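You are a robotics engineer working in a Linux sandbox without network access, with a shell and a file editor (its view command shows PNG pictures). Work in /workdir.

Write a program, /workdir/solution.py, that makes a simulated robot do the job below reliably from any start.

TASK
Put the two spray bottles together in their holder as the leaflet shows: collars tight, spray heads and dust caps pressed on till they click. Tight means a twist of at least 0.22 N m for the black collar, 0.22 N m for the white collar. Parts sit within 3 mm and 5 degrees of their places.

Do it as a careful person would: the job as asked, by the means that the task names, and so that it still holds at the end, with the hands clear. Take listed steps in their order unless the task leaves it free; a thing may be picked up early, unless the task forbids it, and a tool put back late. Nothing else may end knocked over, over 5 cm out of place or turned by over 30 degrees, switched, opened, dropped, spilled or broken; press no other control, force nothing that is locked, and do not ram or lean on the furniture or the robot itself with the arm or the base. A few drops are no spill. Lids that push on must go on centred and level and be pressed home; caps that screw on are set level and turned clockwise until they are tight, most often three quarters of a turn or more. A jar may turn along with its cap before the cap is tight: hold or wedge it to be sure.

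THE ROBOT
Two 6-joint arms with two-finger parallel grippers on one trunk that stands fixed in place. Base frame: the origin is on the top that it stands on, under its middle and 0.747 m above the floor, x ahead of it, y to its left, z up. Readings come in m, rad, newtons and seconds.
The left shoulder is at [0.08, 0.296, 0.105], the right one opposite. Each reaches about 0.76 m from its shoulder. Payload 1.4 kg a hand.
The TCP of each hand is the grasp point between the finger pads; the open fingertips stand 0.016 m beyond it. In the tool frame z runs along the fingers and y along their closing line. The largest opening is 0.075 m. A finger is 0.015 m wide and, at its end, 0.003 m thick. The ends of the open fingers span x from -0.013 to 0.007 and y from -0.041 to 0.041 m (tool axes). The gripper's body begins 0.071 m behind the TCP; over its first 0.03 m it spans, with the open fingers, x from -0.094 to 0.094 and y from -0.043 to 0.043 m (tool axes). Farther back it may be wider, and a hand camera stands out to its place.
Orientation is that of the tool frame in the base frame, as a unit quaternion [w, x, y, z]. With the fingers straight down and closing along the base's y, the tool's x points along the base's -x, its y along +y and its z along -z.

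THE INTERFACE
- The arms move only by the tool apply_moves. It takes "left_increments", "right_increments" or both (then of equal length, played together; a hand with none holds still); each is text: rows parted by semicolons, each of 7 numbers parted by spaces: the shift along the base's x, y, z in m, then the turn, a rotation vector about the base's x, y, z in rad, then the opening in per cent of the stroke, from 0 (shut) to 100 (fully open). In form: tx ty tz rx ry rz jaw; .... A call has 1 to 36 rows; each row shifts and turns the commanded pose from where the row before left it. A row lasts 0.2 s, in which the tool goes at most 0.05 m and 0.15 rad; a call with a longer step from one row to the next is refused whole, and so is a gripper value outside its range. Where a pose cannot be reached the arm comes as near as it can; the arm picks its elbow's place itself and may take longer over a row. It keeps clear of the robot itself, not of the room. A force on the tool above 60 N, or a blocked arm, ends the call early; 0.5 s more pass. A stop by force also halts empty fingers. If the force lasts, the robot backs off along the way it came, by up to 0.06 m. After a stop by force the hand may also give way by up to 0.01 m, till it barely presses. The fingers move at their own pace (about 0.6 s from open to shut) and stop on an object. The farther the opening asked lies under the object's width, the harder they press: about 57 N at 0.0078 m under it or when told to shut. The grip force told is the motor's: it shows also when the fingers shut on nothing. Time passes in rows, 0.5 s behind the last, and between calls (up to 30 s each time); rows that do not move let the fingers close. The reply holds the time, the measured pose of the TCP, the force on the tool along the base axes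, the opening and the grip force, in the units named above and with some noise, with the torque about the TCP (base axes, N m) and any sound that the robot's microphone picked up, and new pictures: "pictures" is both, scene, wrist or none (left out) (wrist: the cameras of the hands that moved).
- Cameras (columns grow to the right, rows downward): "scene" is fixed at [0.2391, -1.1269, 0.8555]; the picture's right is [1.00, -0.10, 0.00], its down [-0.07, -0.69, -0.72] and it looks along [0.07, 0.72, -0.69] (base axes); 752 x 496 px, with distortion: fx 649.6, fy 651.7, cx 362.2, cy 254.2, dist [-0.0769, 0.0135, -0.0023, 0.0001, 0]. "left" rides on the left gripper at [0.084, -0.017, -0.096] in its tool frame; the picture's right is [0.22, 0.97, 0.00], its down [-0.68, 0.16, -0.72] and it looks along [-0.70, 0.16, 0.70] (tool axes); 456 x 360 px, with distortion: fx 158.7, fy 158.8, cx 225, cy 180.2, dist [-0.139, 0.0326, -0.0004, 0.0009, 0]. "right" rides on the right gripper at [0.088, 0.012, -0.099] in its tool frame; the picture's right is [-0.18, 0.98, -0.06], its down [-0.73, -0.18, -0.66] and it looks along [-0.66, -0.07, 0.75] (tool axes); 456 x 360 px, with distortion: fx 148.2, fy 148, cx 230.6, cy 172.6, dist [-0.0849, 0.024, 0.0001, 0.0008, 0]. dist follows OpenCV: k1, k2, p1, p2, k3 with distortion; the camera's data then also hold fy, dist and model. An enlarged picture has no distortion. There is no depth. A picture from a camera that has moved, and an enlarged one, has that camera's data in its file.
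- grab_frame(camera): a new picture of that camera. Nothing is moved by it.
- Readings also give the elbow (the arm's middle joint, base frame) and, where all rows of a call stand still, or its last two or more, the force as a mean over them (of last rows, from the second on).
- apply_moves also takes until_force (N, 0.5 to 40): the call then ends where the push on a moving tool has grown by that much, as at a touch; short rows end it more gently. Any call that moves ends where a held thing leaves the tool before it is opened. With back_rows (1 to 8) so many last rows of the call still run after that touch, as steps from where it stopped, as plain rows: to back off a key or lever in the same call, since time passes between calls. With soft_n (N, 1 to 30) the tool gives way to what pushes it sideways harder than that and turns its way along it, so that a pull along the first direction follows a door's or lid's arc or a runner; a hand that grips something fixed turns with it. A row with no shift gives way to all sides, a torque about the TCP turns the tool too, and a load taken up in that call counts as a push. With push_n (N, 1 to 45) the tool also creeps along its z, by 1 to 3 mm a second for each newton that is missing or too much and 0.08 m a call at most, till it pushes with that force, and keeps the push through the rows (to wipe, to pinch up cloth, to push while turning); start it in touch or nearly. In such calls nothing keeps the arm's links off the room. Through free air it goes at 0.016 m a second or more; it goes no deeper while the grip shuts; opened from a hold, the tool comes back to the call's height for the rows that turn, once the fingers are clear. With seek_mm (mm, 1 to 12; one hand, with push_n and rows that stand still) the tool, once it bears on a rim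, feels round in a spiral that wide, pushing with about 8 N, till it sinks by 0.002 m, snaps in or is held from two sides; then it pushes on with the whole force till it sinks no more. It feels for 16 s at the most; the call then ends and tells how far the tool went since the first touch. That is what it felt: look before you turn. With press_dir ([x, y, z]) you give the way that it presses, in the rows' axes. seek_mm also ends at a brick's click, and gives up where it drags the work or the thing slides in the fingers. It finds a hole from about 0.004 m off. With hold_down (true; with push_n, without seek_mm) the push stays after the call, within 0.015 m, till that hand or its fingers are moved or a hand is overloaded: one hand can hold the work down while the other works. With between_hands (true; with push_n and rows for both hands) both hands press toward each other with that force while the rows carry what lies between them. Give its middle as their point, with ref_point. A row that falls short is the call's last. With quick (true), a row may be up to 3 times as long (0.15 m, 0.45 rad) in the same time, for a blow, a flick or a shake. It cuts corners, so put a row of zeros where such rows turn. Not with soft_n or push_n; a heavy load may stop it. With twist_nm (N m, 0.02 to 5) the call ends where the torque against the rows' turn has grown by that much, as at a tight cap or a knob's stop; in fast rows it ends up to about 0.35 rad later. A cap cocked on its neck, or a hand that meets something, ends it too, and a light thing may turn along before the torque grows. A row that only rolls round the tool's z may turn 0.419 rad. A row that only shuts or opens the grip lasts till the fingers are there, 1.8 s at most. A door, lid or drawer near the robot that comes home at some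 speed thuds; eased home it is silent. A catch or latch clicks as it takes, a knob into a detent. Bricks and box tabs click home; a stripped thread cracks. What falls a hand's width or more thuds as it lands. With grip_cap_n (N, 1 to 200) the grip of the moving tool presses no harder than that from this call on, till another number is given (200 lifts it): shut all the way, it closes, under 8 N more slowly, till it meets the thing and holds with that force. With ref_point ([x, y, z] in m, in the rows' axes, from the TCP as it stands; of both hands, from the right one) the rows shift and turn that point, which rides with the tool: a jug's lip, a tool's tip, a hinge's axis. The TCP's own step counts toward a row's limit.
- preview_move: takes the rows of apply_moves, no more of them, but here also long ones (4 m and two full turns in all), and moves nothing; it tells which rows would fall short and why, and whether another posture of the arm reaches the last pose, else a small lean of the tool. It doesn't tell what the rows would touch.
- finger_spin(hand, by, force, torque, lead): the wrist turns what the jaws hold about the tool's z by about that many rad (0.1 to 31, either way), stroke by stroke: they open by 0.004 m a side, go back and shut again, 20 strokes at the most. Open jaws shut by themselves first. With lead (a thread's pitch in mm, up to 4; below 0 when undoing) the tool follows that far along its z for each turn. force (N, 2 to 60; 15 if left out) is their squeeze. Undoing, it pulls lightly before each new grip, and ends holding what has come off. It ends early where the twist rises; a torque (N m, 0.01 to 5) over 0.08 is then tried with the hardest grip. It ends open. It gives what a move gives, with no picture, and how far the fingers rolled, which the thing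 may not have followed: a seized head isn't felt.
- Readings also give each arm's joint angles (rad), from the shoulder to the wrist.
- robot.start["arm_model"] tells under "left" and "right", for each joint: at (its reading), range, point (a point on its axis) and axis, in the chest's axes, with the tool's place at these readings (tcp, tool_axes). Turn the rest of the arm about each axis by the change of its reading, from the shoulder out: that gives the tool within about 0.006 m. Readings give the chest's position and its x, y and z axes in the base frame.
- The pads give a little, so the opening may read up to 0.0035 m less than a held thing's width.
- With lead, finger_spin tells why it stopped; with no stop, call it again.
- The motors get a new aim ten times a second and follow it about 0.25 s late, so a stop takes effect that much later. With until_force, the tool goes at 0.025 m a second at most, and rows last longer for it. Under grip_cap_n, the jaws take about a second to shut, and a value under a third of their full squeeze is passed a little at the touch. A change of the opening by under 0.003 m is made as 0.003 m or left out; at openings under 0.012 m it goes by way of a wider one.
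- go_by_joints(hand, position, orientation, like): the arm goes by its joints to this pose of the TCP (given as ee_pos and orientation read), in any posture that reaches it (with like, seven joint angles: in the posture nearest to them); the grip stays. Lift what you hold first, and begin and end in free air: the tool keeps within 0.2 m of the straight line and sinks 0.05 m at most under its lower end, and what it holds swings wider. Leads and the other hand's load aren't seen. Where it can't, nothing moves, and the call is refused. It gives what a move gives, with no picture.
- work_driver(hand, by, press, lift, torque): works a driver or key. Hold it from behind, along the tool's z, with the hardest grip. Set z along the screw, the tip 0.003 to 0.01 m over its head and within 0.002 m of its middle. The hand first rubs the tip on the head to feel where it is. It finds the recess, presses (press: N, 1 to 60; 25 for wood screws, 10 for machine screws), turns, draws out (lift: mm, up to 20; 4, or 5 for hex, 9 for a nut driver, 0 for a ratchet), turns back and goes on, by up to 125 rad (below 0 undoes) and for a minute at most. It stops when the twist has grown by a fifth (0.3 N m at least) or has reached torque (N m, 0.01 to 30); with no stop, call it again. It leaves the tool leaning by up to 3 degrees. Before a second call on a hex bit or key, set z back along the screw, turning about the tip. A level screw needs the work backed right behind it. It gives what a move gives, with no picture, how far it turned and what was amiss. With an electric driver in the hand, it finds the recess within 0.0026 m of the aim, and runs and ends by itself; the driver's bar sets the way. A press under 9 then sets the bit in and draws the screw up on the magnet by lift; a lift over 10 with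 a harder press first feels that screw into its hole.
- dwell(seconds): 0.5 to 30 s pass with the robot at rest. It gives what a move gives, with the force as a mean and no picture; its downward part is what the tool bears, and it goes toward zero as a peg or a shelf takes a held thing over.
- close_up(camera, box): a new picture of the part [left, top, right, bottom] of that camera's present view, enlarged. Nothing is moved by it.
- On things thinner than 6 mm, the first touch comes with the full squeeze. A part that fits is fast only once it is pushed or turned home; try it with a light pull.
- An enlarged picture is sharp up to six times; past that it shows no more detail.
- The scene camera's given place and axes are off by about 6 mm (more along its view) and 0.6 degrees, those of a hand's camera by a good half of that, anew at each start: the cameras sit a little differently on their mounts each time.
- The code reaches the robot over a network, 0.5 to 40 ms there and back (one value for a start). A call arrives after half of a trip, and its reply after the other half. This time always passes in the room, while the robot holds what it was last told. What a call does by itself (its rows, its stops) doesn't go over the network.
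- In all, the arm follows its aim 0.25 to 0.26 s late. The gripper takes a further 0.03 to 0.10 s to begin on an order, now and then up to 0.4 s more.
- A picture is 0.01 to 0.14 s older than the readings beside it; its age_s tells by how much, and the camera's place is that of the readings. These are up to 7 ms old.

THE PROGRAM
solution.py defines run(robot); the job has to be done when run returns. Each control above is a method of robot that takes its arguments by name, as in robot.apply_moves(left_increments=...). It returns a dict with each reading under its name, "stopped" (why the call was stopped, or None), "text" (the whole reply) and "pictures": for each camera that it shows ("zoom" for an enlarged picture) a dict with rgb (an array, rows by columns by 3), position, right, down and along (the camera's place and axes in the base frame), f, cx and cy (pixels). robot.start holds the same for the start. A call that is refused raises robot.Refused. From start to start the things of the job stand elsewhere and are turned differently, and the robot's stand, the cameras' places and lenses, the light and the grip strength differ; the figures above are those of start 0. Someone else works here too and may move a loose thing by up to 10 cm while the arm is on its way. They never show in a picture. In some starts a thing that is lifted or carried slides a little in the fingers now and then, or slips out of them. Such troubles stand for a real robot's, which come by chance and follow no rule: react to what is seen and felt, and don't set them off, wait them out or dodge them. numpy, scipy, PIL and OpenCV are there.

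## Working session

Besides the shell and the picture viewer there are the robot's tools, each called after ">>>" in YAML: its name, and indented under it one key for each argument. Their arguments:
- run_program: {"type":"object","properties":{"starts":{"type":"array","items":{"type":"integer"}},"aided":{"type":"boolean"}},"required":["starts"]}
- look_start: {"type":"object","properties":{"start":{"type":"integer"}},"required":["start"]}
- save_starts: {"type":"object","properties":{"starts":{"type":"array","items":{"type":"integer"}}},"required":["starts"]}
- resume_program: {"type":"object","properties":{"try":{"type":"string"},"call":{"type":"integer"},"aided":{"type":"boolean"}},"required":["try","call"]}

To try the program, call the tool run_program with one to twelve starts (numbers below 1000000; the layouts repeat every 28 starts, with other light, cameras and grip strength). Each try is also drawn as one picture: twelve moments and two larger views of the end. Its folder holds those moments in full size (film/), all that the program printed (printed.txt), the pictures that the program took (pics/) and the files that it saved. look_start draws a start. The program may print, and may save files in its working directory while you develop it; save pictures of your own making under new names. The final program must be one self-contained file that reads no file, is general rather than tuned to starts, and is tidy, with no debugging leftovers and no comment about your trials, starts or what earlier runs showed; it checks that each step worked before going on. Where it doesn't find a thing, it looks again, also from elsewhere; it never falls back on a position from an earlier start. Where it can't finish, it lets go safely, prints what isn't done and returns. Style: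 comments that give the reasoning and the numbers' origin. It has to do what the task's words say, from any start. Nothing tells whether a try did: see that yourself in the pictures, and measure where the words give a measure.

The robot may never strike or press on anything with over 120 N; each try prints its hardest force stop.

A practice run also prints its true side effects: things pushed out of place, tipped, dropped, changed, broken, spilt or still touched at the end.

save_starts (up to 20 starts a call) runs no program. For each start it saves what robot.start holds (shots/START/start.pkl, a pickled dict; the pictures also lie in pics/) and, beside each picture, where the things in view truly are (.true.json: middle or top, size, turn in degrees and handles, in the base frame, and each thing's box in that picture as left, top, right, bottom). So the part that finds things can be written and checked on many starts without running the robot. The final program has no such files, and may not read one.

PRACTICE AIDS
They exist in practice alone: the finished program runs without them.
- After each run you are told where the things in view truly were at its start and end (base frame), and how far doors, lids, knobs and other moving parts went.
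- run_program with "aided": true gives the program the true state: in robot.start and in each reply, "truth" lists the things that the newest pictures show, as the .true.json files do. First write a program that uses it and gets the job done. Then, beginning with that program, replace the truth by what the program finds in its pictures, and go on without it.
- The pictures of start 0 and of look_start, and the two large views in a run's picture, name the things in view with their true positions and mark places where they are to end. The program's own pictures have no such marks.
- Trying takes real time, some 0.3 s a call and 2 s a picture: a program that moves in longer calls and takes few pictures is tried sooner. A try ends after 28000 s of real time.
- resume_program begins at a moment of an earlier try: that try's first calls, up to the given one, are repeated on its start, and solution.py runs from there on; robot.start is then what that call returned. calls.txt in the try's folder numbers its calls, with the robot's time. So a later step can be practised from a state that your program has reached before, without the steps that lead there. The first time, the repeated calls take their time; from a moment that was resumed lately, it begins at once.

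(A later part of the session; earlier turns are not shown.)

```bash
cd /workdir && cat src/10_geometry.py src/20_kinematics.py src/50_calibration.py src/60_hand.py
```

```text
import math
import re
from collections import Counter, namedtuple
from contextlib import suppress

import numpy as np
import cv2
from scipy import ndimage
from scipy.optimize import least_squares
from scipy.spatial import ConvexHull
from scipy.spatial.distance import cdist
from scipy.spatial.transform import Rotation

MM = 0.001
DEG = math.pi / 180
UP = np.array([0.0, 0.0, 1.0])


# ---------------------------------------------------------------------------------------------
# Geometry. A pose is a 4 x 4 matrix; most helpers also take stacks of them.
# ---------------------------------------------------------------------------------------------

def norm(v):
    return np.linalg.norm(v, axis=-1)


def unit(v):
    v = np.asarray(v, float)
    return v / np.maximum(norm(v), 1e-12)[..., None]


def rot(vector):
    return Rotation.from_rotvec(vector).as_matrix()


def rotvec(matrix):
    return Rotation.from_matrix(matrix).as_rotvec()


def about(axis, angle):
    """Rotation matrices about the x (0), y (1) or z (2) axis."""
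    angle = np.asarray(angle, float)
    R = np.zeros(angle.shape + (3, 3))
    i, j = (axis + 1) % 3, (axis + 2) % 3
    R[..., axis, axis] = 1
    R[..., i, i] = R[..., j, j] = np.cos(angle)
    R[..., j, i] = np.sin(angle)
    R[..., i, j] = -R[..., j, i]
    return R


def pose(R, p):
    R, p = np.asarray(R, float), np.asarray(p, float)
    T = np.zeros(np.broadcast_shapes(R.shape[:-2], p.shape[:-1]) + (4, 4))
    T[..., :3, :3], T[..., :3, 3], T[..., 3, 3] = R, p, 1
    return T


def inverse(T):
    R = np.swapaxes(T[..., :3, :3], -1, -2)
    return pose(R, -(R @ T[..., :3, 3:])[..., 0])


def carry(T, points):
    """Points given in the frame T, expressed in the frame that T is given in."""
    points = np.asarray(points, float)
    if points.ndim == 1:
        return T[..., :3, :3] @ points + T[..., :3, 3]
    return points @ np.swapaxes(T[..., :3, :3], -1, -2) + T[..., None, :3, 3]


def shifted(T, by):
    return pose(T[..., :3, :3], T[..., :3, 3] + by)


def nudged(T, step):
    """T shifted by step[:3] and turned about its own origin by step[3:6], both in outer axes."""
    return pose(rot(step[3:6]) @ T[:3, :3], T[:3, 3] + step[:3])


def between(A, B):
    """The step for which nudged(A, step) is B."""
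    turn = rotvec(B[..., :3, :3] @ np.swapaxes(A[..., :3, :3], -1, -2))
    return np.concatenate([B[..., :3, 3] - A[..., :3, 3], turn], -1)


def swing(a, b):
    """The shortest rotation vector that takes direction a to direction b."""
    normal = np.cross(a, b)
    return unit(normal) * math.atan2(norm(normal), np.dot(a, b))


def angle_between(a, b):
    return math.atan2(norm(np.cross(a, b)), np.dot(a, b))


def heading(angle):
    angle = np.asarray(angle, float)
    return np.stack([np.cos(angle), np.sin(angle), np.zeros_like(angle)], -1)


def wrap(angle):
    return (angle + math.pi) % (2 * math.pi) - math.pi


def upright(p, yaw=0.0):
    return pose(about(2, yaw), p)


# ---------------------------------------------------------------------------------------------
# The arm's links. The lengths are the distances between the joint axes of robot.start["arm_model"].
# ---------------------------------------------------------------------------------------------

SHOULDER = np.array([0.02, 0.0, 0.105])
UPPER_ARM = 0.264
FOREARM = np.array([0.245, 0.0, 0.06])
WRIST_DROP = 0.074
WRIST_TO_TCP = np.array([0.044, 0.0, 0.1663])
FINGERS_DOWN = np.diag([-1.0, 1.0, -1.0])
MASSES = [(1, 1.5, [0, 0, 0.13]), (2, 1.0, [0.12, 0, 0.055]), (3, 0.47, [0.005, 0, -0.06]),    # link, kg, centre
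          (4, 0.4, [0, 0, -0.035]), (5, 0.6, [-0.033, 0, -0.08])]
REAL_JOINTS = [0, 1, 3, 4, 5, 6]    # the third of the seven readings is a joint that this arm lacks


class Links:
    """Kinematics of one arm. Angles count as on the right arm; three of the left arm's are mirrored."""

    def __init__(self, model):
        self.foot = np.array([model["point"][0][0], model["point"][0][1], 0.0])
        mirrored = model["axis"][0][2] < 0
        self.sign = np.array([-1, 1, 1, 1, -1, -1]) if mirrored else np.ones(6)
        self.zero = np.array([0, 0, 0, 0, math.pi if mirrored else 0, 0])
        ends = self.from_readings(np.array(model["range"]).T)
        self.low, self.high = ends.min(0), ends.max(0)

    def from_readings(self, angles):
        return np.asarray(angles)[..., REAL_JOINTS] * self.sign + self.zero

    def frames(self, q):
        """Poses of the turret, upper arm, forearm, wrist link, roll motor and tool."""
        q = np.asarray(q, float)
        R1 = about(2, q[..., 0])
        R2 = R1 @ about(1, q[..., 1])
        R3 = R2 @ about(1, q[..., 2] - math.pi / 2)
        R4 = R3 @ about(1, q[..., 3] - math.pi / 2)
        R5 = R4 @ about(0, math.pi / 2 - q[..., 4])
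        R6 = R5 @ about(2, -q[..., 5]) @ FINGERS_DOWN
        shoulder = self.foot + R1 @ SHOULDER
        elbow = shoulder + R2[..., 2] * UPPER_ARM
        knuckle = elbow + R3 @ FOREARM
        wrist = knuckle - R4[..., 2] * WRIST_DROP
        return [pose(R1, self.foot), pose(R2, shoulder), pose(R3, elbow), pose(R4, knuckle),
                pose(R5, wrist), pose(R6, wrist + R6 @ WRIST_TO_TCP)]

    def tool(self, q):
        return self.frames(q)[-1]

    def joints(self, T):
        """The elbow-up joint angles for tool poses; NaN where the arm is too short."""
        R = T[..., :3, :3]
        wrist = T[..., :3, 3] - R @ WRIST_TO_TCP - self.foot
        q1 = np.arctan2(wrist[..., 1], wrist[..., 0])
        M = about(2, -q1) @ R @ FINGERS_DOWN
        pitch = np.arctan2(M[..., 0, 2], M[..., 2, 2])
        q5 = math.pi / 2 + np.arcsin(np.clip(M[..., 1, 2], -1, 1))
        q6 = np.arctan2(-M[..., 1, 0], M[..., 1, 1])
        out = norm(wrist[..., :2]) + WRIST_DROP * np.sin(pitch) - SHOULDER[0]
        up = wrist[..., 2] + WRIST_DROP * np.cos(pitch) - SHOULDER[2]
        span, fore = np.hypot(out, up), norm(FOREARM)
        with np.errstate(invalid="ignore"):
            bend = np.arccos((span ** 2 - UPPER_ARM ** 2 - fore ** 2) / (2 * UPPER_ARM * fore))
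        q2 = np.arctan2(out, up) - np.arctan2(fore * np.sin(bend), UPPER_ARM + fore * np.cos(bend))
        q3 = bend + math.atan2(FOREARM[2], FOREARM[0])
        return np.stack([q1, q2, q3, pitch + math.pi - q2 - q3, q5, q6], -1)

    def gravity(self, q):
        """The torque of the links' weight about each joint (N m), from rough masses for such an arm."""
        F = self.frames(q)
        torque = np.zeros(np.shape(q))
        for joint in range(1, 5):
            axis = -F[4][..., :3, 0] if joint == 4 else F[joint][..., :3, 1]
            for link, mass, centre in MASSES[joint - 1:]:
                lever = carry(F[link], centre) - F[joint][..., :3, 3]
                torque[..., joint] += 9.81 * mass * (lever[..., 0] * axis[..., 1] - lever[..., 1] * axis[..., 0])
        return torque

    def slack(self, q):
        """How far the joint nearest to an end is from it (rad); negative where out of reach."""
        return np.nan_to_num(np.minimum(q - self.low, self.high - q), nan=-9.0).min(-1)


# ---------------------------------------------------------------------------------------------
# Calibration. The readings are some degrees off, far more than the parts' play allows, so the arm
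# is measured against the holder, which is screwed down. "Table frame": the base frame, made level
# with the table top and with z = 0 on it.
# ---------------------------------------------------------------------------------------------

class Calibration:
    # name: (expected value, spread), after the errors that the robot's description names.
    PRIORS = {
        "offset": ([0] * 6, [0.015, 0.015, 0.02, 0.06, 0.06, 0.06]),             # joint zeros, rad
        "flex": ([0, 0.0007, 0.0013, 0.004, 0.007, 0], [1e-6, 4e-4, 8e-4, 2e-3, 3e-3, 1e-6]),    # rad per N m
        "play": ([0.002, 0.0018], [0.0007, 0.0007]),                             # turret, wrist; rad
        "skew": ([0], [0.001]),                                                  # the arm beside its turret's axis
        "stand": ([0, 0, 0.002, 0, -0.015], [0.012, 0.012, 0.007, 0.01, 0.01]),  # shift and lean of the foot
        "mount": ([0] * 6, [0.005] * 3 + [0.006] * 3),                           # hand camera
        "holder": ([0] * 3, [0.05, 0.05, 0.2]),                                  # x, y, turn
        "scale": ([1], [0.04]),
    }

    def __init__(self, links, told_mount, first_holder=np.eye(4), **priors):
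        self.links, self.told_mount, self.first_holder = links, told_mount, first_holder
        self.mean, self.spread = (np.concatenate(c) for c in zip(*{**self.PRIORS, **priors}.values()))
        self.hand_views, self.finger_views = [], []
        self.adopt(np.zeros(len(self.mean)))

    def adopt(self, x):
        self.x = x
        cuts = np.cumsum([len(mean) for mean, _ in self.PRIORS.values()])
        self.value = value = dict(zip(self.PRIORS, np.split(self.mean + self.spread * x, cuts)))
        self.stand = pose(rot([*value["stand"][3:], 0]), self.links.foot + value["stand"][:3]) @ upright(-self.links.foot)
        self.mount = nudged(self.told_mount, value["mount"])
        self.holder = nudged(self.first_holder, np.insert(value["holder"], 2, [0, 0, 0]))
        self.scale = value["scale"][0]

    def error(self, q, lag):
        """True joint angles less the read ones. lag (-1 to 1): where the turret sits in its play."""
        torque = self.links.gravity(q)
        error = self.value["offset"] + self.value["flex"] * torque
        error[..., 0] += self.value["play"][0] * lag
        error[..., 3:5] += self.value["play"][1] * np.tanh(torque[..., 3:5] / 0.05)
        return error

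    def tool(self, q, lag=0.0):
        """The true tool pose in the table frame for read joint angles."""
        return self.stand @ shifted(self.links.tool(q + self.error(q, lag)), self.skew(q))

    def skew(self, q):
        return self.value["skew"] * heading(q[..., 0] + math.pi / 2)

    def joints(self, T):
        """The true joint angles for tool poses in the table frame."""
        T = inverse(self.stand) @ T
        return self.links.joints(shifted(T, -self.skew(self.links.joints(T))))

    def reading(self, true_joints):
        """What the joints read when they truly stand at these angles."""
        return true_joints - self.error(true_joints - self.error(true_joints, 0.0), 0.0)

    @staticmethod
    def weight(fit, shift, turn):
        """Whitening matrix of a six-parameter fit, with a floor for what the model leaves out."""
        spread = np.linalg.inv(fit.information + np.eye(6)) + np.diag([shift ** 2] * 3 + [turn ** 2] * 3)
        return np.linalg.cholesky(np.linalg.inv(spread)).T

    def misfits(self):
        """Whitened errors, a row for each view. The holder was fitted at scale 1."""
        rows = [weight @ between(seen, inverse(self.mount)) for seen, weight in self.finger_views]
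        if self.hand_views:
            q, lag, seen, weight = (np.array(c) for c in zip(*self.hand_views))
            expected = inverse(self.tool(q, lag) @ self.mount) @ self.holder
            expected[:, :3, 3] /= self.scale
            rows += list((weight @ between(seen, expected)[..., None])[..., 0])
        return np.array(rows)

    def solve(self):
        def residuals(x):
            self.adopt(x)
            return np.concatenate([self.misfits().ravel(), x])

        self.adopt(least_squares(residuals, self.x, loss="soft_l1", f_scale=2.0, max_nfev=40).x)


# ---------------------------------------------------------------------------------------------
# The working hand: moves given in the table frame, and its camera.
# ---------------------------------------------------------------------------------------------

STROKE = 0.075
ROW_SECONDS = 0.2
MOST_ROWS = 36
STIFFNESS = np.array([80, 80, 80, 10, 10, 10])     # N m per rad, from the force read when a joint is off its aim
MOST_BIAS = np.array([0.003] * 3 + [0.02] * 3)     # friction explains no more; beyond it something is in the way


class Trouble(Exception):
    """A step did not go as it should."""


def close_up(robot, camera, whole, points):
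    """An enlarged picture round points in the camera's frame, or None if they are out of view."""
    pixels = whole.project(points[points[:, 2] > 0.01])
    if not whole.holds(pixels).any():
        return None
    low, high = np.maximum(pixels.min(0), 0), np.minimum(pixels.max(0), whole.size - 1)
    half = whole.size / 2 * min(max(((high - low) / whole.size).max(), 1 / 6), 0.98)    # sharp up to six times
    middle = np.clip((low + high) / 2, half, whole.size - half)
    box = [int(round(v)) for v in (*(middle - half), *(middle + half))]
    return Picture(robot.close_up(camera=camera, box=box)["pictures"]["zoom"])


class Hand:
    def __init__(self, robot, side):
        self.robot, self.side = robot, side
        model = robot.start["arm_model"][side]
        self.links = Links(model)
        self.q, self.lag = self.links.from_readings(model["at"]), 0.0
        self.aim = self.links.tool(self.q)    # the commanded pose, in the readings' terms
        self.whole = Picture(robot.start["pictures"][side])
        self.calibration = Calibration(self.links, inverse(self.aim) @ self.whole.told)
        self.bias, self.clicked = np.zeros(6), False
        self.note(robot.start)
        self.asked_opening = min(self.opening, STROKE)

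    def note(self, reply):
        w, x, y, z = reply[self.side + "_orientation"]
        self.read = pose(Rotation.from_quat([x, y, z, w]).as_matrix(), reply[self.side + "_ee_pos"])
        coarse, fine = self.links.from_readings(reply[self.side + "_joint angles"]), self.links.joints(self.read)
        self.turn_to(fine if np.abs(fine - coarse).max() < 0.03 else coarse)
        self.opening = reply[self.side + "_width"]
        self.force = np.array(reply.get(self.side + "_mean force", reply[self.side + "_wrist_force"]))
        self.torque = np.array(reply[self.side + "_torque"]) @ self.read[:3, :3]    # in the tool's axes
        self.clicked |= bool(re.search(r"heard.*(snap|click)", reply.get("text", "")))
        return reply

    def turn_to(self, q):
        play = max(self.calibration.value["play"][0], 1e-4)
        self.lag, self.q = float(np.clip(self.lag - (q[0] - self.q[0]) / play, -1, 1)), q

    @property
    def tool(self):
        return self.calibration.tool(self.q, self.lag)

    @property
    def joints(self):
        return self.q + self.calibration.error(self.q, self.lag)

    def rows(self, steps):
        jaw = 100 * self.asked_opening / STROKE
        return {self.side + "_increments": "; ".join(" ".join(f"{v:.6f}" for v in (*step, jaw)) for step in steps)}

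    def play(self, steps, **options):
        """Run rows of steps, in as many calls as it takes; ends at the first call that is stopped."""
        for first in range(0, len(steps), MOST_ROWS):
            part = steps[first:first + MOST_ROWS]
            reply = self.note(self.robot.apply_moves(**self.rows(part), **options))
            for step in part:
                self.aim = nudged(self.aim, step)
            if reply["stopped"] or "push_n" in options or "soft_n" in options:
                self.aim = self.read
            if reply["stopped"]:
                break
        return reply

    def steps_through(self, true_joints):
        aims = np.concatenate([[self.aim], self.links.tool(self.calibration.reading(true_joints))])
        steps = []
        for step in between(aims[:-1], aims[1:]):
            pieces = math.ceil(max(norm(step[:3]) / 0.048, norm(step[3:]) / 0.145, 1e-6))
            steps += [step / pieces] * pieces
        return steps

    def follow(self, true_joints):
        reply = self.play(self.steps_through(true_joints) + [np.zeros(6)])
        if reply["stopped"]:
            raise Trouble(f"the arm was stopped on its way ({reply['stopped']})")

    def joints_for(self, T):
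        q = self.calibration.joints(T)
        if not self.links.slack(self.calibration.reading(q)) > -0.01:
            raise Trouble("a pose is out of reach")
        return q

    def step_to(self, T):
        """The step from the present aim to the one that brings the tool to T."""
        return between(self.aim, self.links.tool(self.calibration.reading(self.joints_for(T))))

    def glide(self, step, speed=0.08, **options):
        count = math.ceil(max(norm(step[:3]) / (speed * ROW_SECONDS), norm(step[3:]) / 0.1, 1))
        return self.play([step / count] * count + [np.zeros(6)], **options)

    def line(self, T, speed=0.08, **options):
        return self.glide(self.step_to(T), speed, **options)

    def pursue(self, T, speed=0.05, upward=0.7):
        """Go to T and learn by how much friction and load keep the tool off its aim; returns that miss.

        upward: the share of the miss in height that is learnt; none, where something may be in the way.
        """
        reply = self.line(nudged(T, self.bias), speed)
        if reply["stopped"]:
            raise Trouble(f"the arm was stopped ({reply['stopped']})")
        miss = between(self.tool, T)
        self.bias = np.clip(self.bias + miss * [0.7, 0.7, upward, 0.4, 0.4, 0.4], -MOST_BIAS, MOST_BIAS)
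        return miss

    def settle(self, T, within=0.5 * MM, speed=0.05):
        self.bias = np.zeros(6)
        for _ in range(6):
            if norm(self.pursue(T, speed)[:3]) < within:
                break

    def descend(self, T, height):
        """Take the tool straight down from that height to T. Returns how far above T it was held up."""
        past = []
        self.settle(shifted(T, UP * height))
        while height > -0.006:
            height -= np.clip(height / 5, 0.0015, 0.01)
            miss = self.pursue(shifted(T, UP * height), upward=0)
            left = height - miss[2]
            past.append((height, left))
            trace("lower", height * 1e3, miss * 1e3, self.force)
            # The force reading is too coarse for parts this light; being held up shows in the way made.
            earlier = [was for asked, was in past if asked - height > 0.004]
            if left < 0.0006 or earlier and earlier[-1] - left < 0.001:
                break
        return left

    def relax(self):
        """Take the aim back to where the tool is, so that it does not spring when it lets go."""
        self.glide(between(self.aim, self.read))

    def leverage(self, q, point):
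        """For true joint angles: how a point fixed to the tool moves with each joint, a row per joint."""
        tools = self.links.tool(q[..., None, :] + np.vstack([np.zeros(6), 1e-5 * np.eye(6)]))
        places = carry(tools, point)
        return (places[..., 1:, :] - places[..., :1, :]) / 1e-5

    def bearing_down(self, T, force, point):
        """The joint angles to aim for, so that the tool at T pushes straight down through that point of its own.

        Aiming the tool itself lower would not do: the soft wrist would turn that into a sideways shove.
        """
        q = self.calibration.joints(T)
        return q - force * self.leverage(q, point)[..., 2] / STIFFNESS

    def press(self, point, most):
        """Push down from where the tool is, 3 N harder each time, until something clicks; then ease off."""
        T = self.tool
        for force in np.arange(6, most + 1, 3):
            self.follow(self.bearing_down(T, force, point)[None])
            trace("press", force, between(T, self.tool) * 1e3, self.force)
            if self.clicked or norm(carry(self.tool, point) - carry(T, point)) > 0.014:    # or the tool has slid off
                break
        self.follow(np.array([self.bearing_down(T, share * force, point) for share in (0.75, 0.5, 0.25, 0.1, 0)]))

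    def grip(self, opening, **options):
        self.asked_opening = float(np.clip(opening, 0, STROKE))
        return self.play([np.zeros(6)] * 2, **options)
```

```bash
cd /workdir && cat src/40_fitting.py src/70_planner.py
```

```text
# ---------------------------------------------------------------------------------------------
# Pictures, and fitting shapes to the edges in them.
# ---------------------------------------------------------------------------------------------

def sample(image, pixels):
    """The image at sub-pixel places (any leading shape), with the channels last."""
    flat = np.asarray(pixels, np.float32).reshape(-1, 2)
    rows = np.concatenate([flat, np.zeros((1024 - len(flat) % 1024, 2), np.float32)]).reshape(-1, 1024, 2)
    values = cv2.remap(image, rows, None, cv2.INTER_LINEAR, borderMode=cv2.BORDER_REPLICATE)
    values = values.reshape(rows.shape[0] * 1024, -1)
    return values[:len(flat)].reshape(np.shape(pixels)[:-1] + values.shape[1:])


class Picture:
    """eye: the camera's pose in the table frame. masks, balls: what the robot itself hides, in the camera's frame."""

    def __init__(self, data):
        self.rgb = np.asarray(data["rgb"])
        self.size = np.array(self.rgb.shape[1::-1])
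        self.focal = np.array([data["f"], data.get("fy", data["f"])])
        self.centre = np.array([data["cx"], data["cy"]])
        self.lens = data.get("dist")
        axes = np.array([data["right"], data["down"], data["along"]]).T
        self.told = pose(Rotation.from_matrix(axes).as_matrix(), data["position"])
        self.smooth = cv2.GaussianBlur(self.rgb.astype(np.float32), (0, 0), 0.8)
        self.eye, self.masks, self.balls = self.told, [], np.zeros((0, 4))
        self.fields = {}

    def project(self, points):
        """Pixels of points given in the camera's frame (right, down, along)."""
        flat = points[..., :2] / np.maximum(points[..., 2:], 1e-3)
        if self.lens is not None:
            k1, k2, p1, p2, k3 = self.lens
            x, y = flat[..., :1], flat[..., 1:]
            rr = np.minimum(x * x + y * y, 25)
            flat = flat * (1 + rr * (k1 + rr * (k2 + rr * k3))) + np.concatenate(
                [2 * p1 * x * y + p2 * (rr + 2 * x * x), p1 * (rr + 2 * y * y) + 2 * p2 * x * y], -1)
        return flat * self.focal + self.centre

    def rays(self, pixels):
        flat = (np.asarray(pixels, float) - self.centre) / self.focal
        if self.lens is not None:
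            flat = cv2.undistortPoints(flat.reshape(-1, 1, 2), np.eye(3), np.asarray(self.lens, float)).reshape(flat.shape)
        return unit(np.concatenate([flat, np.ones_like(flat[..., :1])], -1))

    def holds(self, pixels, border=3):
        return ((pixels >= border) & (pixels <= self.size - 1 - border)).all(-1)

    def sees(self, points, blockers=()):
        """Which points (in the camera's frame) are in the picture with nothing before them."""
        away = norm(points)
        seen = (points[:, 2] > np.maximum(0.02, 0.35 * away)) & self.holds(self.project(points))
        points, away = points[seen], away[seen, None]
        along = points / away @ self.balls[:, :3].T
        behind = (along > 0) & (along < away) & (norm(self.balls[:, :3]) ** 2 - along ** 2 < self.balls[:, 3] ** 2)
        seen[seen] = ~behind.any(1) & ~hidden(points, np.zeros(3), [*self.masks, *blockers])
        return seen

    def field(self, blur):
        """Per pixel (cos, sin) of twice the edge normal's angle, fading to 0 where there is no edge.

        It tells which way an edge runs whatever its contrast, so it serves for black, white and
        clear parts in any light.
        """
        if blur not in self.fields:
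            image = cv2.GaussianBlur(np.sqrt(self.rgb.astype(np.float32) + 8), (0, 0), blur)
            gx, gy = cv2.Scharr(image, -1, 1, 0, scale=1 / 32), cv2.Scharr(image, -1, 0, 1, scale=1 / 32)
            xx, yy, xy = (gx * gx).sum(2), (gy * gy).sum(2), (gx * gy).sum(2)
            grain = 12 * np.percentile((xx + yy)[::3, ::3], 35) + (0.1 / blur) ** 2
            self.fields[blur] = np.dstack([xx - yy, 2 * xy]) / (xx + yy + np.float32(grain))[..., None]
        return self.fields[blur]


class Outline:
    """The edge points of a shape that one picture can show, with the shape at pose T in the camera."""

    def __init__(self, picture, shape, T, blockers=()):
        self.picture = picture
        points, tangents = shape.edges(np.linalg.solve(T[:3, :3], -T[:3, 3]))
        seen = picture.sees(carry(T, points), blockers)
        self.points, self.tangents = points[seen], tangents[seen]
        self.share = seen.sum() / max(len(seen), 1)

    def pixels(self, T):
        return self.picture.project(carry(T, self.points))

    def normals(self, T):
        along = unit(self.picture.project(carry(T, self.points + 0.1 * MM * self.tangents)) - self.pixels(T))
        return np.column_stack([-along[:, 1], along[:, 0]])

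    def doubled(self, T):
        x, y = self.normals(T).T
        return np.column_stack([x * x - y * y, 2 * x * y])

    def agreement(self, T):
        """Per point, from -1 to 1: how well the picture has an edge there that runs the same way."""
        return (sample(self.picture.field(1.0), self.pixels(T)) * self.doubled(T)).sum(1)

    def slide(self, T, reach, step):
        """Mean agreement for all shifts of up to reach pixels, on a grid of step pixels."""
        count = int(reach / step) + 1
        field = cv2.blur(self.picture.field(1.0 if step < 3 else 1.5), (step | 1, step | 1))[::step, ::step]
        field = np.pad(field, ((count + 1, count + 1), (count + 1, count + 1), (0, 0)))
        cells = np.round(self.pixels(T) / step).astype(int) + 1
        low, high = cells.min(0), cells.max(0) + 1
        stencil = np.zeros((high[1] - low[1], high[0] - low[0], 2), np.float32)
        np.add.at(stencil, (cells[:, 1] - low[1], cells[:, 0] - low[0]), self.doubled(T))
        window = field[low[1]:high[1] + 2 * count, low[0]:high[0] + 2 * count]
        shifts = np.arange(-count, count + 1) * step
        return cv2.matchTemplate(window, stencil, cv2.TM_CCORR) / len(cells), np.dstack(np.meshgrid(shifts, shifts))

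    def crossings(self, T, reach):
        """Along each point's normal: where edges cross it (pixels) and how clear they are (0 to 1)."""
        pixels, normals = self.pixels(T), self.normals(T)
        offsets = np.arange(-reach - 1, reach + 1.01, 0.5)
        line = pixels[:, None] + offsets[:, None] * normals[:, None]
        beside = (normals[:, ::-1] * [1.5, -1.5])[:, None]
        colours = sum(sample(self.picture.smooth, line + k * beside) for k in (-1, 0, 1))
        slope = norm(colours[:, 2:] - colours[:, :-2])
        before, here, after = slope[:, :-2], slope[:, 1:-1], slope[:, 2:]
        peak = (here > before) & (here >= after)
        places = offsets[2:-2] + 0.25 * (after - before) / np.maximum(2 * here - before - after, 1e-6) * peak
        runs = (sample(self.picture.field(1.0), line[:, 2:-2]) * self.doubled(T)[:, None]).sum(-1)
        # A ripple on the flank of a strong edge (sharpening leaves those) is not an edge of its own.
        leading = here / np.maximum(ndimage.maximum_filter1d(here, 13, axis=1), 1e-6)
        return places, peak * np.clip(runs, 0, 1) ** 2 * np.sqrt(leading)


class Fit:
    """Least-squares fit of parameters x so that shapes lie on the edges of their pictures.

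    views: (picture, shape, blockers in that camera's frame); place(x): each shape's pose in its camera.
    The prior is 0 +- spread. reaches: how far (pixels) edges are sought in each round.
    """

    def __init__(self, views, place, spread, start=None, reaches=(7, 4, 2.5)):
        spread = np.asarray(spread, float)
        self.x = np.zeros(len(spread)) if start is None else np.array(start, float)
        self.score, self.share, self.information = 0.0, 0.0, np.zeros((len(spread),) * 2)
        for reach in reaches:
            self.outlines = [Outline(picture, shape, T, blockers)
                             for (picture, shape, blockers), T in zip(views, place(self.x))]
            if sum(len(o.points) for o in self.outlines) < 12:
                self.score = 0.0
                break
            self.round(place, spread, reach)
            self.share = max(o.share for o in self.outlines)
        self.poses = place(self.x)
        self.surprise = norm(self.x / spread)

    def round(self, place, spread, reach):
        def pixels(x):
            return np.vstack([o.pixels(T) for o, T in zip(self.outlines, place(x))])

        pairs = list(zip(self.outlines, place(self.x)))
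        normals, here = np.vstack([o.normals(T) for o, T in pairs]), pixels(self.x)
        places, clarity = (np.vstack(c) for c in zip(*[o.crossings(T, reach) for o, T in pairs]))
        J = np.column_stack([((pixels(self.x + step) - here) * normals).sum(1) for step in np.diag(spread) * 1e-3]) * 1e3
        rows, step = np.arange(len(J)), np.zeros(len(spread))
        for width in np.geomspace(0.6 * reach, max(0.25 * reach, 0.8), 6):
            gap = places - (J @ step)[:, None]
            trust = clarity * np.exp(-0.5 * (gap / width) ** 2)
            best = trust.argmax(1)
            # Neighbouring points err together, so each counts as if it were 2 pixels uncertain.
            weight = trust[rows, best] / 2.0 ** 2
            normal = J.T @ (J * weight[:, None])
            step = np.linalg.solve(normal + np.eye(len(spread)), J.T @ (weight * places[rows, best]) - self.x / spread)
        self.x = self.x + step * spread
        self.information = normal / np.outer(spread, spread)
        self.support = trust[rows, best]
        self.score = self.support.mean()


def likely_places(picture, shape, guesses, blockers, reach, count=3):
    """Pairs of a guess's number and a pose near it (reach m across the view) at which the outline suits the picture."""
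    found = []
    for number, T in enumerate(guesses):
        outline = Outline(picture, shape, T, blockers)
        if len(outline.points) < 12:
            continue
        middle = carry(T, shape.middle)
        span = min(reach * picture.focal[0] * norm(middle) / middle[2] ** 2, picture.size[0] / 2)
        step = int(np.clip(np.ptp(outline.pixels(T), axis=0).max() / 70, 1, 4))
        scores, shifts = outline.slide(T, span, step)
        scores = scores * (1 - 0.25 * (norm(shifts) / span) ** 2)
        tops = np.argwhere(scores == ndimage.maximum_filter(scores, 7))
        for row, column in tops[np.argsort(-scores[tuple(tops.T)])[:count]]:
            ray = picture.rays(picture.project(middle) + shifts[row, column])
            found.append((scores[row, column], number, shifted(T, ray * middle[2] / ray[2] - middle)))
    return [f[1:] for f in sorted(found, key=lambda f: -f[0])[:count]]


def best_fit(fits):
    return max(fits, key=lambda fit: fit.score, default=None)


def fit_resting(picture, shape, guesses, blockers, reach, height=0.002, count=3):
    """Fit a shape that rests like one of the guesses (table frame), give or take reach sideways and height upward."""
    to_camera, fits = inverse(picture.eye), []
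    for number, T in likely_places(picture, shape, to_camera @ np.array(guesses), blockers, reach, count):
        guess = guesses[number]
        middle = carry(guess, shape.middle)
        seen = carry(picture.eye @ T, shape.middle)
        ray = unit(seen - picture.eye[:3, 3])
        shift = seen - middle - (ray * (seen - middle)[2] / ray[2] if ray[2] < -0.3 else 0)

        def moved(x):
            return upright(middle + x[:3], x[3]) @ shifted(guess, -middle)

        widest = np.clip(np.ptp(picture.project(carry(T, shape.corners)), axis=0).max() / 14, 4, 14)
        fit = Fit([(picture, shape, blockers)], lambda x: [to_camera @ moved(x)], [0.03, 0.03, height, 0.3], [*shift, 0],
                  np.geomspace(widest, 2.5, 4))
        fit.pose = moved(fit.x)
        fits.append(fit)
    return best_fit(fits)


# ---------------------------------------------------------------------------------------------
# Keeping clear. The arm is a set of spheres (x, y, z, radius in mm), sized from pictures of it.
# ---------------------------------------------------------------------------------------------

FINGER_BALLS = np.array([(6, 1, 14.5, 1.5), (-5, 1, 14.5, 1.5), (5, 2, 3, 2.5), (-13, 2, 3, 2.5), (4, 4, -12, 4),
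                         (-10, 4, -12, 4), (-25, 4, -12, 4), (1, 8, -29, 7), (-17, 8, -29, 7), (-35, 8, -29, 7),
                         (-2, 12, -45, 10), (-25, 12, -45, 10), (-48, 12, -45, 10), (-3, 20, -62, 14),
                         (-32, 20, -62, 14), (-62, 18, -62, 14), (-90, 18, -64, 13)]) * MM
FINGERTIPS = [side * len(FINGER_BALLS) + ball for side in (0, 1) for ball in range(4)]
BODY_BALLS = np.array([(x, y, -85, 17) for x in (-5, -45, -85) for y in (-33, 0, 33)] + [(-85, 0, -108, 18)]
                      + [(-44, 0, z, 33) for z in (-115, -150, -185)]) * MM
WRIST_BALLS = np.array([(55, 0, -74, 42), (40, 0, -35, 38), (0, 0, 0, 48)]) * MM
FOREARM_BALLS = np.array([(0, 0, 0, 55), (50, 0, 50, 48), (100, 0, 60, 38), (150, 0, 60, 38), (200, 0, 60, 38)]) * MM
UPPER_ARM_BALLS = np.array([(0, 0, 130, 40), (0, 0, 170, 40), (0, 0, 210, 40)]) * MM
MAST_BALLS = np.array([(-140 * s, 0, 110 + 410 * s, 26) for s in np.linspace(0, 1, 16)]
                      + [(-140, 0, 560, 28), (-115, 0, 640, 75)]) * MM
GRIPPER_BODY = hull(box_corners((-0.1, 0.012), (-0.075, 0.075), (-0.2, -0.045)))
GRIPPER_SHADE = hull(box_corners((-0.1, 0.018), (-0.065, 0.065), (-0.2, 0.02)))    # with the open fingers and a border
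CEILING = 0.68       # a shelf hangs over the table a little above the mast's head
ELBOW_BACK = -1.25   # rad; how far the shoulder may lean back, for work right at the arm's foot


class Room:
    """What the arms must keep clear of."""

    def __init__(self):
        mast = Turned(1, [(0, 0, 0), (50, 0, 0), (50, 100, 0), (0, 100, 0)], [(50, 0, 45), (40, 45, 100)], 9)
        self.things, self.arms = [Thing("mast", mast, np.eye(4))], []
        self.unseen = 0.3    # things not yet found may stand this high; the leaflet is the tallest
        self.inside, self.walls = np.zeros((0, 2)), None

    def widen(self, centres, radius=0.0):
        """Take discs as lying inside the room. Walls are straight, so none cuts their convex hull."""
        rims = np.reshape(centres, (-1, 1, 3)) + np.reshape(radius, (-1, 1, 1)) * heading(np.arange(12) * math.pi / 6)
        outline = ConvexHull(np.vstack([self.inside, rims.reshape(-1, 3)[:, :2]]))
        self.inside, self.walls = outline.points[outline.vertices], outline.equations

    def placed(self, but=()):
        return [thing for thing in self.things if thing.pose is not None and thing not in but]

    def gaps(self, points, ignore=()):
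        """Distance of points (a list of them) from the things and arms, counted up to 0.15 m."""
        gap = np.full(len(points), 0.15)
        groups = [group for arm in self.arms if arm not in ignore for group in zip(*arm.balls(arm.joints, arm.opening)[1:])]
        for centres, radii in groups + [(MAST_BALLS[:, :3], MAST_BALLS[:, 3])]:
            middle = centres.mean(0)
            near = np.flatnonzero(cdist(points, [middle])[:, 0] < gap + (norm(centres - middle) + radii).max())
            gap[near] = np.minimum(gap[near], (cdist(points[near], centres) - radii).min(1))
        for thing in self.placed(ignore):
            size = norm(thing.shape.corners - thing.shape.middle).max()
            near = np.flatnonzero(cdist(points, [thing.middle])[:, 0] < gap + size)
            gap[near] = np.minimum(gap[near], thing.shape.distance(carry(inverse(thing.pose), points[near])))
        return gap

    def locate(self, picture, eye, own=None):
        """Note in a picture where it was taken from, and what the arms hide in it."""
        balls = MAST_BALLS
        for arm in self.arms:
            _, centres, radii = arm.balls(arm.joints, arm.opening)
            skip = 2 * (arm is own)
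            balls = np.vstack([balls, np.column_stack([np.vstack(centres[skip:]), np.concatenate(radii[skip:])])])
        balls = np.column_stack([carry(inverse(eye), balls[:, :3]), balls[:, 3]])
        picture.eye, picture.balls = eye, balls[norm(balls[:, :3]) > 1.3 * balls[:, 3]]    # the mast's head may be the eye
        return picture

    def in_sight(self, thing, point, eyes):
        """From which of the camera poses nothing else stands before this point of the thing."""
        return ~hidden(eyes[:, :3, 3], point, [moved_hull(h, other.pose) for other in self.placed([thing]) for h in other.shape.hulls])

    def blockers(self, picture, but=(), grow=-0.5 * MM):
        to_camera = inverse(picture.eye)
        return [moved_hull(h, to_camera @ thing.pose, grow) for thing in self.placed(but) for h in thing.shape.hulls]


class Arm(Hand):
    """A hand that knows the room round it."""

    def __init__(self, robot, side, room):
        super().__init__(robot, side)
        self.room, self.random = room, np.random.default_rng(0)
        foot = Thing(side + " foot", Blocks(1, [(80, 206, 0, 22, 0), (72, 72, 22, 145, 0)], [], 50), upright(self.links.foot))
        _, centres, radii = self.balls(self.joints, self.opening)
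        room.widen(np.vstack(centres), np.concatenate(radii))
        room.widen(carry(foot.pose, foot.shape.corners))
        room.things.append(foot)
        room.arms.append(self)

    def masks(self):
        return [moved_hull(h, inverse(self.calibration.mount), 0.5 * MM) for h in Fingers(self.opening).hulls + [GRIPPER_BODY]]

    def framed(self, picture):
        calibration = self.calibration
        # The camera's axes are told to a digit more than the tool's quaternion.
        fine = self.links.joints(pose((picture.told @ inverse(calibration.told_mount))[:3, :3], self.read[:3, 3]))
        if np.abs(fine - self.q).max() < 0.02:
            self.q = fine
        picture.masks = self.masks()
        return self.room.locate(picture, self.tool @ calibration.mount, self)

    def glance(self):
        return self.framed(Picture(self.robot.grab_frame(camera=self.side)["pictures"][self.side]))

    def look(self, points):
        """A close-up of points in the table frame, or None if they are out of view."""
        picture = close_up(self.robot, self.side, self.whole, carry(inverse(self.tool @ self.calibration.mount), points))
        return picture and self.framed(picture)

    def tool_balls(self, opening, load):
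        fingers = FINGER_BALLS + [0, opening / 2, 0, 0]
        mount = self.calibration.mount
        camera = mount[:3, 3] - 0.013 * mount[:3, 2]
        stalk = [(*(camera + share * (np.array([-0.02, 0, -0.125]) - camera)), 0.01) for share in (0.3, 0.6)]
        return np.vstack([fingers, fingers * [1, -1, 1, 1], BODY_BALLS, [(*camera, 0.02)], stalk, *load])

    def balls(self, q, opening, load=()):
        """For true joint angles: the links' frames, and centres and radii of the spheres, the hand's first."""
        F = [self.calibration.stand @ frame for frame in self.links.frames(q)]
        groups = [(F[5], self.tool_balls(opening, load)), (F[3], WRIST_BALLS), (F[2], FOREARM_BALLS), (F[1], UPPER_ARM_BALLS)]
        return F, [carry(frame, balls[:, :3]) for frame, balls in groups], [balls[:, 3] for _, balls in groups]

    def ball_gaps(self, q, opening, load=(), ignore=()):
        """For true joint angles: the gap of each sphere."""
        F, centres, radii = self.balls(q, opening, load)
        points, room = np.concatenate(centres, -2), self.room
        gap = room.gaps(points.reshape(-1, 3), [self, *ignore]).reshape(points.shape[:-1])
        gap = np.minimum(gap, points[..., 2] - room.unseen * (norm(points[..., :2] - self.links.foot[:2]) > 0.13))
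        gap = np.minimum(gap, CEILING - points[..., 2])
        # The room's known outline is no wall itself, so the usual margin is not kept from it.
        gap = np.minimum(gap, 0.03 - (points[..., :2] @ room.walls[:, :2].T + room.walls[:, 2]).max(-1)) - np.concatenate(radii)
        # The hand against its own shoulder, upper arm and the near half of the forearm. These places
        # are known far better than the room's, so the gaps count threefold.
        own = gap[..., :len(radii[0])]
        for frame, a, b, radius in [(F[1], [0, -0.015, 0], [0, 0.015, 0], 0.046), (F[1], [0, 0, 0.04], [0, 0, UPPER_ARM], 0.04),
                                    (F[2], [0.05, 0, 0.06], [0.18, 0, 0.06], 0.035)]:
            own[:] = np.minimum(own, 3 * (rod_distance(centres[0], carry(frame, [a]), carry(frame, [b])) - radius - radii[0]))
        return gap

    def slack(self, q):
        """The room that the joints have left at true angles q (rad). A nearly straight elbow leaves none for corrections."""
        posture = np.minimum(q[..., 1] - ELBOW_BACK, 0.4 * (q[..., 2] - 0.44))
        return np.minimum(self.links.slack(self.calibration.reading(q)), np.nan_to_num(posture))

    def route(self, start, goal, opening, load=(), margin=0.025):
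        """Waypoints (true joint angles) between which the joints may move evenly, or None."""
        ends, random = np.array([start, goal]), self.random
        end_gaps = self.ball_gaps(ends, opening, load)

        def advance(a, b):
            """How far the arm gets from a towards b, and whether that is all the way."""
            way = np.linspace(a, b, 3 + int(np.abs(b - a).max() / 0.03))
            # Next to either end a sphere may be as close as it is there; the demand grows on the way.
            away = np.abs(way[1:, None] - ends).max(-1)
            needed = np.minimum((end_gaps - MM + 0.03 * away[..., None]).min(1), margin)
            clear = (self.ball_gaps(way[1:], opening, load) > needed).all(-1)
            return (b, True) if clear.all() else (way[int(0.8 * clear.argmin())], False)

        def search():
            """Grow a tree of ways from each end until they meet."""
            trees = [[[start]], [[goal]]]
            for number in range(400):
                spread = random.uniform(0.1, min(0.3 + 0.01 * number, 1))
                target = (start + random.beta(0.6, 0.6) * (goal - start)
                          + spread * (random.normal(size=6) * [0.7, 0.7, 0.7, 0.7, 0.4, 0.7] - [0, 0.5, 0.3, 0, 0, 0]))
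                if self.slack(target) < 0.02:
                    continue
                for tree in trees[::1 if number % 2 else -1]:
                    nearest = min(tree, key=lambda way: norm(way[-1] - target))
                    target, met = advance(nearest[-1], target)
                    tree.append(nearest + [target])
                if met:
                    return trees[0][-1] + trees[1][-1][-2::-1]
            return None

        if advance(start, goal)[1]:
            return [start, goal]
        ways = [way for way in (search(), search(), search()) if way]
        if not ways:
            return None
        way = min(ways, key=lambda way: norm(np.diff(way, axis=0)).sum())
        for _ in range(25):
            i, j = np.sort(random.choice(len(way) - 1, 2, replace=False))
            a, b = (way[k] + random.uniform() * (way[k + 1] - way[k]) for k in (i, j))
            if advance(a, b)[1]:
                way = way[:i + 1] + [a, b] + way[j + 1:]
        return way

    def timed(self, waypoints, speed):
        """Joint angles row by row: speed (m/s) at the tool at most, eased at both ends."""
        fine = np.vstack([np.linspace(a, b, 40) for a, b in zip(waypoints, waypoints[1:])])
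        tools = self.links.tool(fine)
        steps = between(tools[:-1], tools[1:])
        rows = np.max([norm(steps[:, :3]) / (speed * ROW_SECONDS), norm(steps[:, 3:]) / 0.14,
                       np.abs(np.diff(fine, axis=0)).max(1) / 0.16], 0)
        clock = np.concatenate([[0], np.cumsum(rows + 1e-9)])
        pace = np.array([0.3, 0.7] + [1.0] * max(math.ceil(clock[-1] - 2), 0) + [0.7, 0.3])
        return np.column_stack([np.interp(np.cumsum(pace) / pace.sum() * clock[-1], clock, joint) for joint in fine.T])

    def try_travel(self, goals, load=(), speed=0.2):
        """Go to the first of a few goals (true joint angles) to which there is a clear way; False if none."""
        for goal in goals[:3]:
            way = self.route(self.joints, goal, max(self.opening, self.asked_opening), load)
            if way:
                self.follow(self.timed(way, speed))
                return True
        return False

    def travel(self, goal, load=(), speed=0.2):
        if not (self.slack(goal) > 0 and self.try_travel([goal], load, speed)):
            raise Trouble(f"there is no clear way for the {self.side} arm")

    def rise(self, height):
        """Take the TCP straight up, which needs no map. The tool tips outward as far as the wrist demands."""
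        T, tips = self.tool, np.linspace(0, 1.2, 61)
        tipped = rot(np.outer(tips, heading(self.joints[0] - math.pi / 2))) @ T[:3, :3]

        def way_up(aside):
            way = [self.joints]
            for up in np.arange(0.005, max(height - T[2, 3], 0) + 0.03, 0.02):
                q = self.calibration.joints(pose(tipped, T[:3, 3] + aside + UP * up))
                way += list(q[(self.slack(q) > 0.02) & (tips >= up)][:1])
            return way

        def clearance(way):
            _, centres, radii = self.balls(np.array(way[1:]), self.opening)
            return (self.room.gaps(centres[0].reshape(-1, 3), [self]) - np.tile(radii[0], len(way) - 1)).min()

        # The leaflet overhangs, so a hand right behind it steps aside first.
        way = way_up(0)
        if clearance(way) < 0.015:
            way = max((way_up(0.015 * heading(k * math.pi / 4)) for k in range(8)), key=clearance)
        self.follow(self.timed(way, 0.12))

    def viewpoints(self, target, near, far, margin=0.02):
        """True joint angles from which the camera sees the target beyond the fingertips, and its poses there."""
        bearing = math.atan2(*(target - self.links.foot)[1::-1])
        # Any way that the hand can be turned, with the target anywhere in the picture.
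        turns = self.links.tool(self.random.uniform([bearing - 1.4, 0, 0.8, 0.6, 0.6, -2], [bearing + 1.4, 0, 3.3, 0.6, 2.55, 2], (4000, 6)))
        away = self.random.uniform(near, far, len(turns))
        local = self.whole.rays(self.random.uniform(45, self.whole.size - 45, (len(turns), 2))) * away[:, None]
        tools = pose(turns[:, :3, :3], target) @ upright(-carry(self.calibration.mount, local))
        q, eyes = self.calibration.joints(tools), tools @ self.calibration.mount
        good = (eyes[:, 2, 3] - target[2] > 0.5 * away) & (local[:, 2] > 0.57 * away) & (self.slack(q) > 0.05)
        good &= (q[:, 1] > -0.7) & (np.abs(q[:, 4] - math.pi / 2) < 1)
        good = np.flatnonzero(good & ~hidden(local, np.zeros(3), [moved_hull(GRIPPER_SHADE, inverse(self.calibration.mount))]))[:600]
        good = good[self.ball_gaps(q[good], self.opening).min(-1) > margin]
        return q[good], eyes[good]
```

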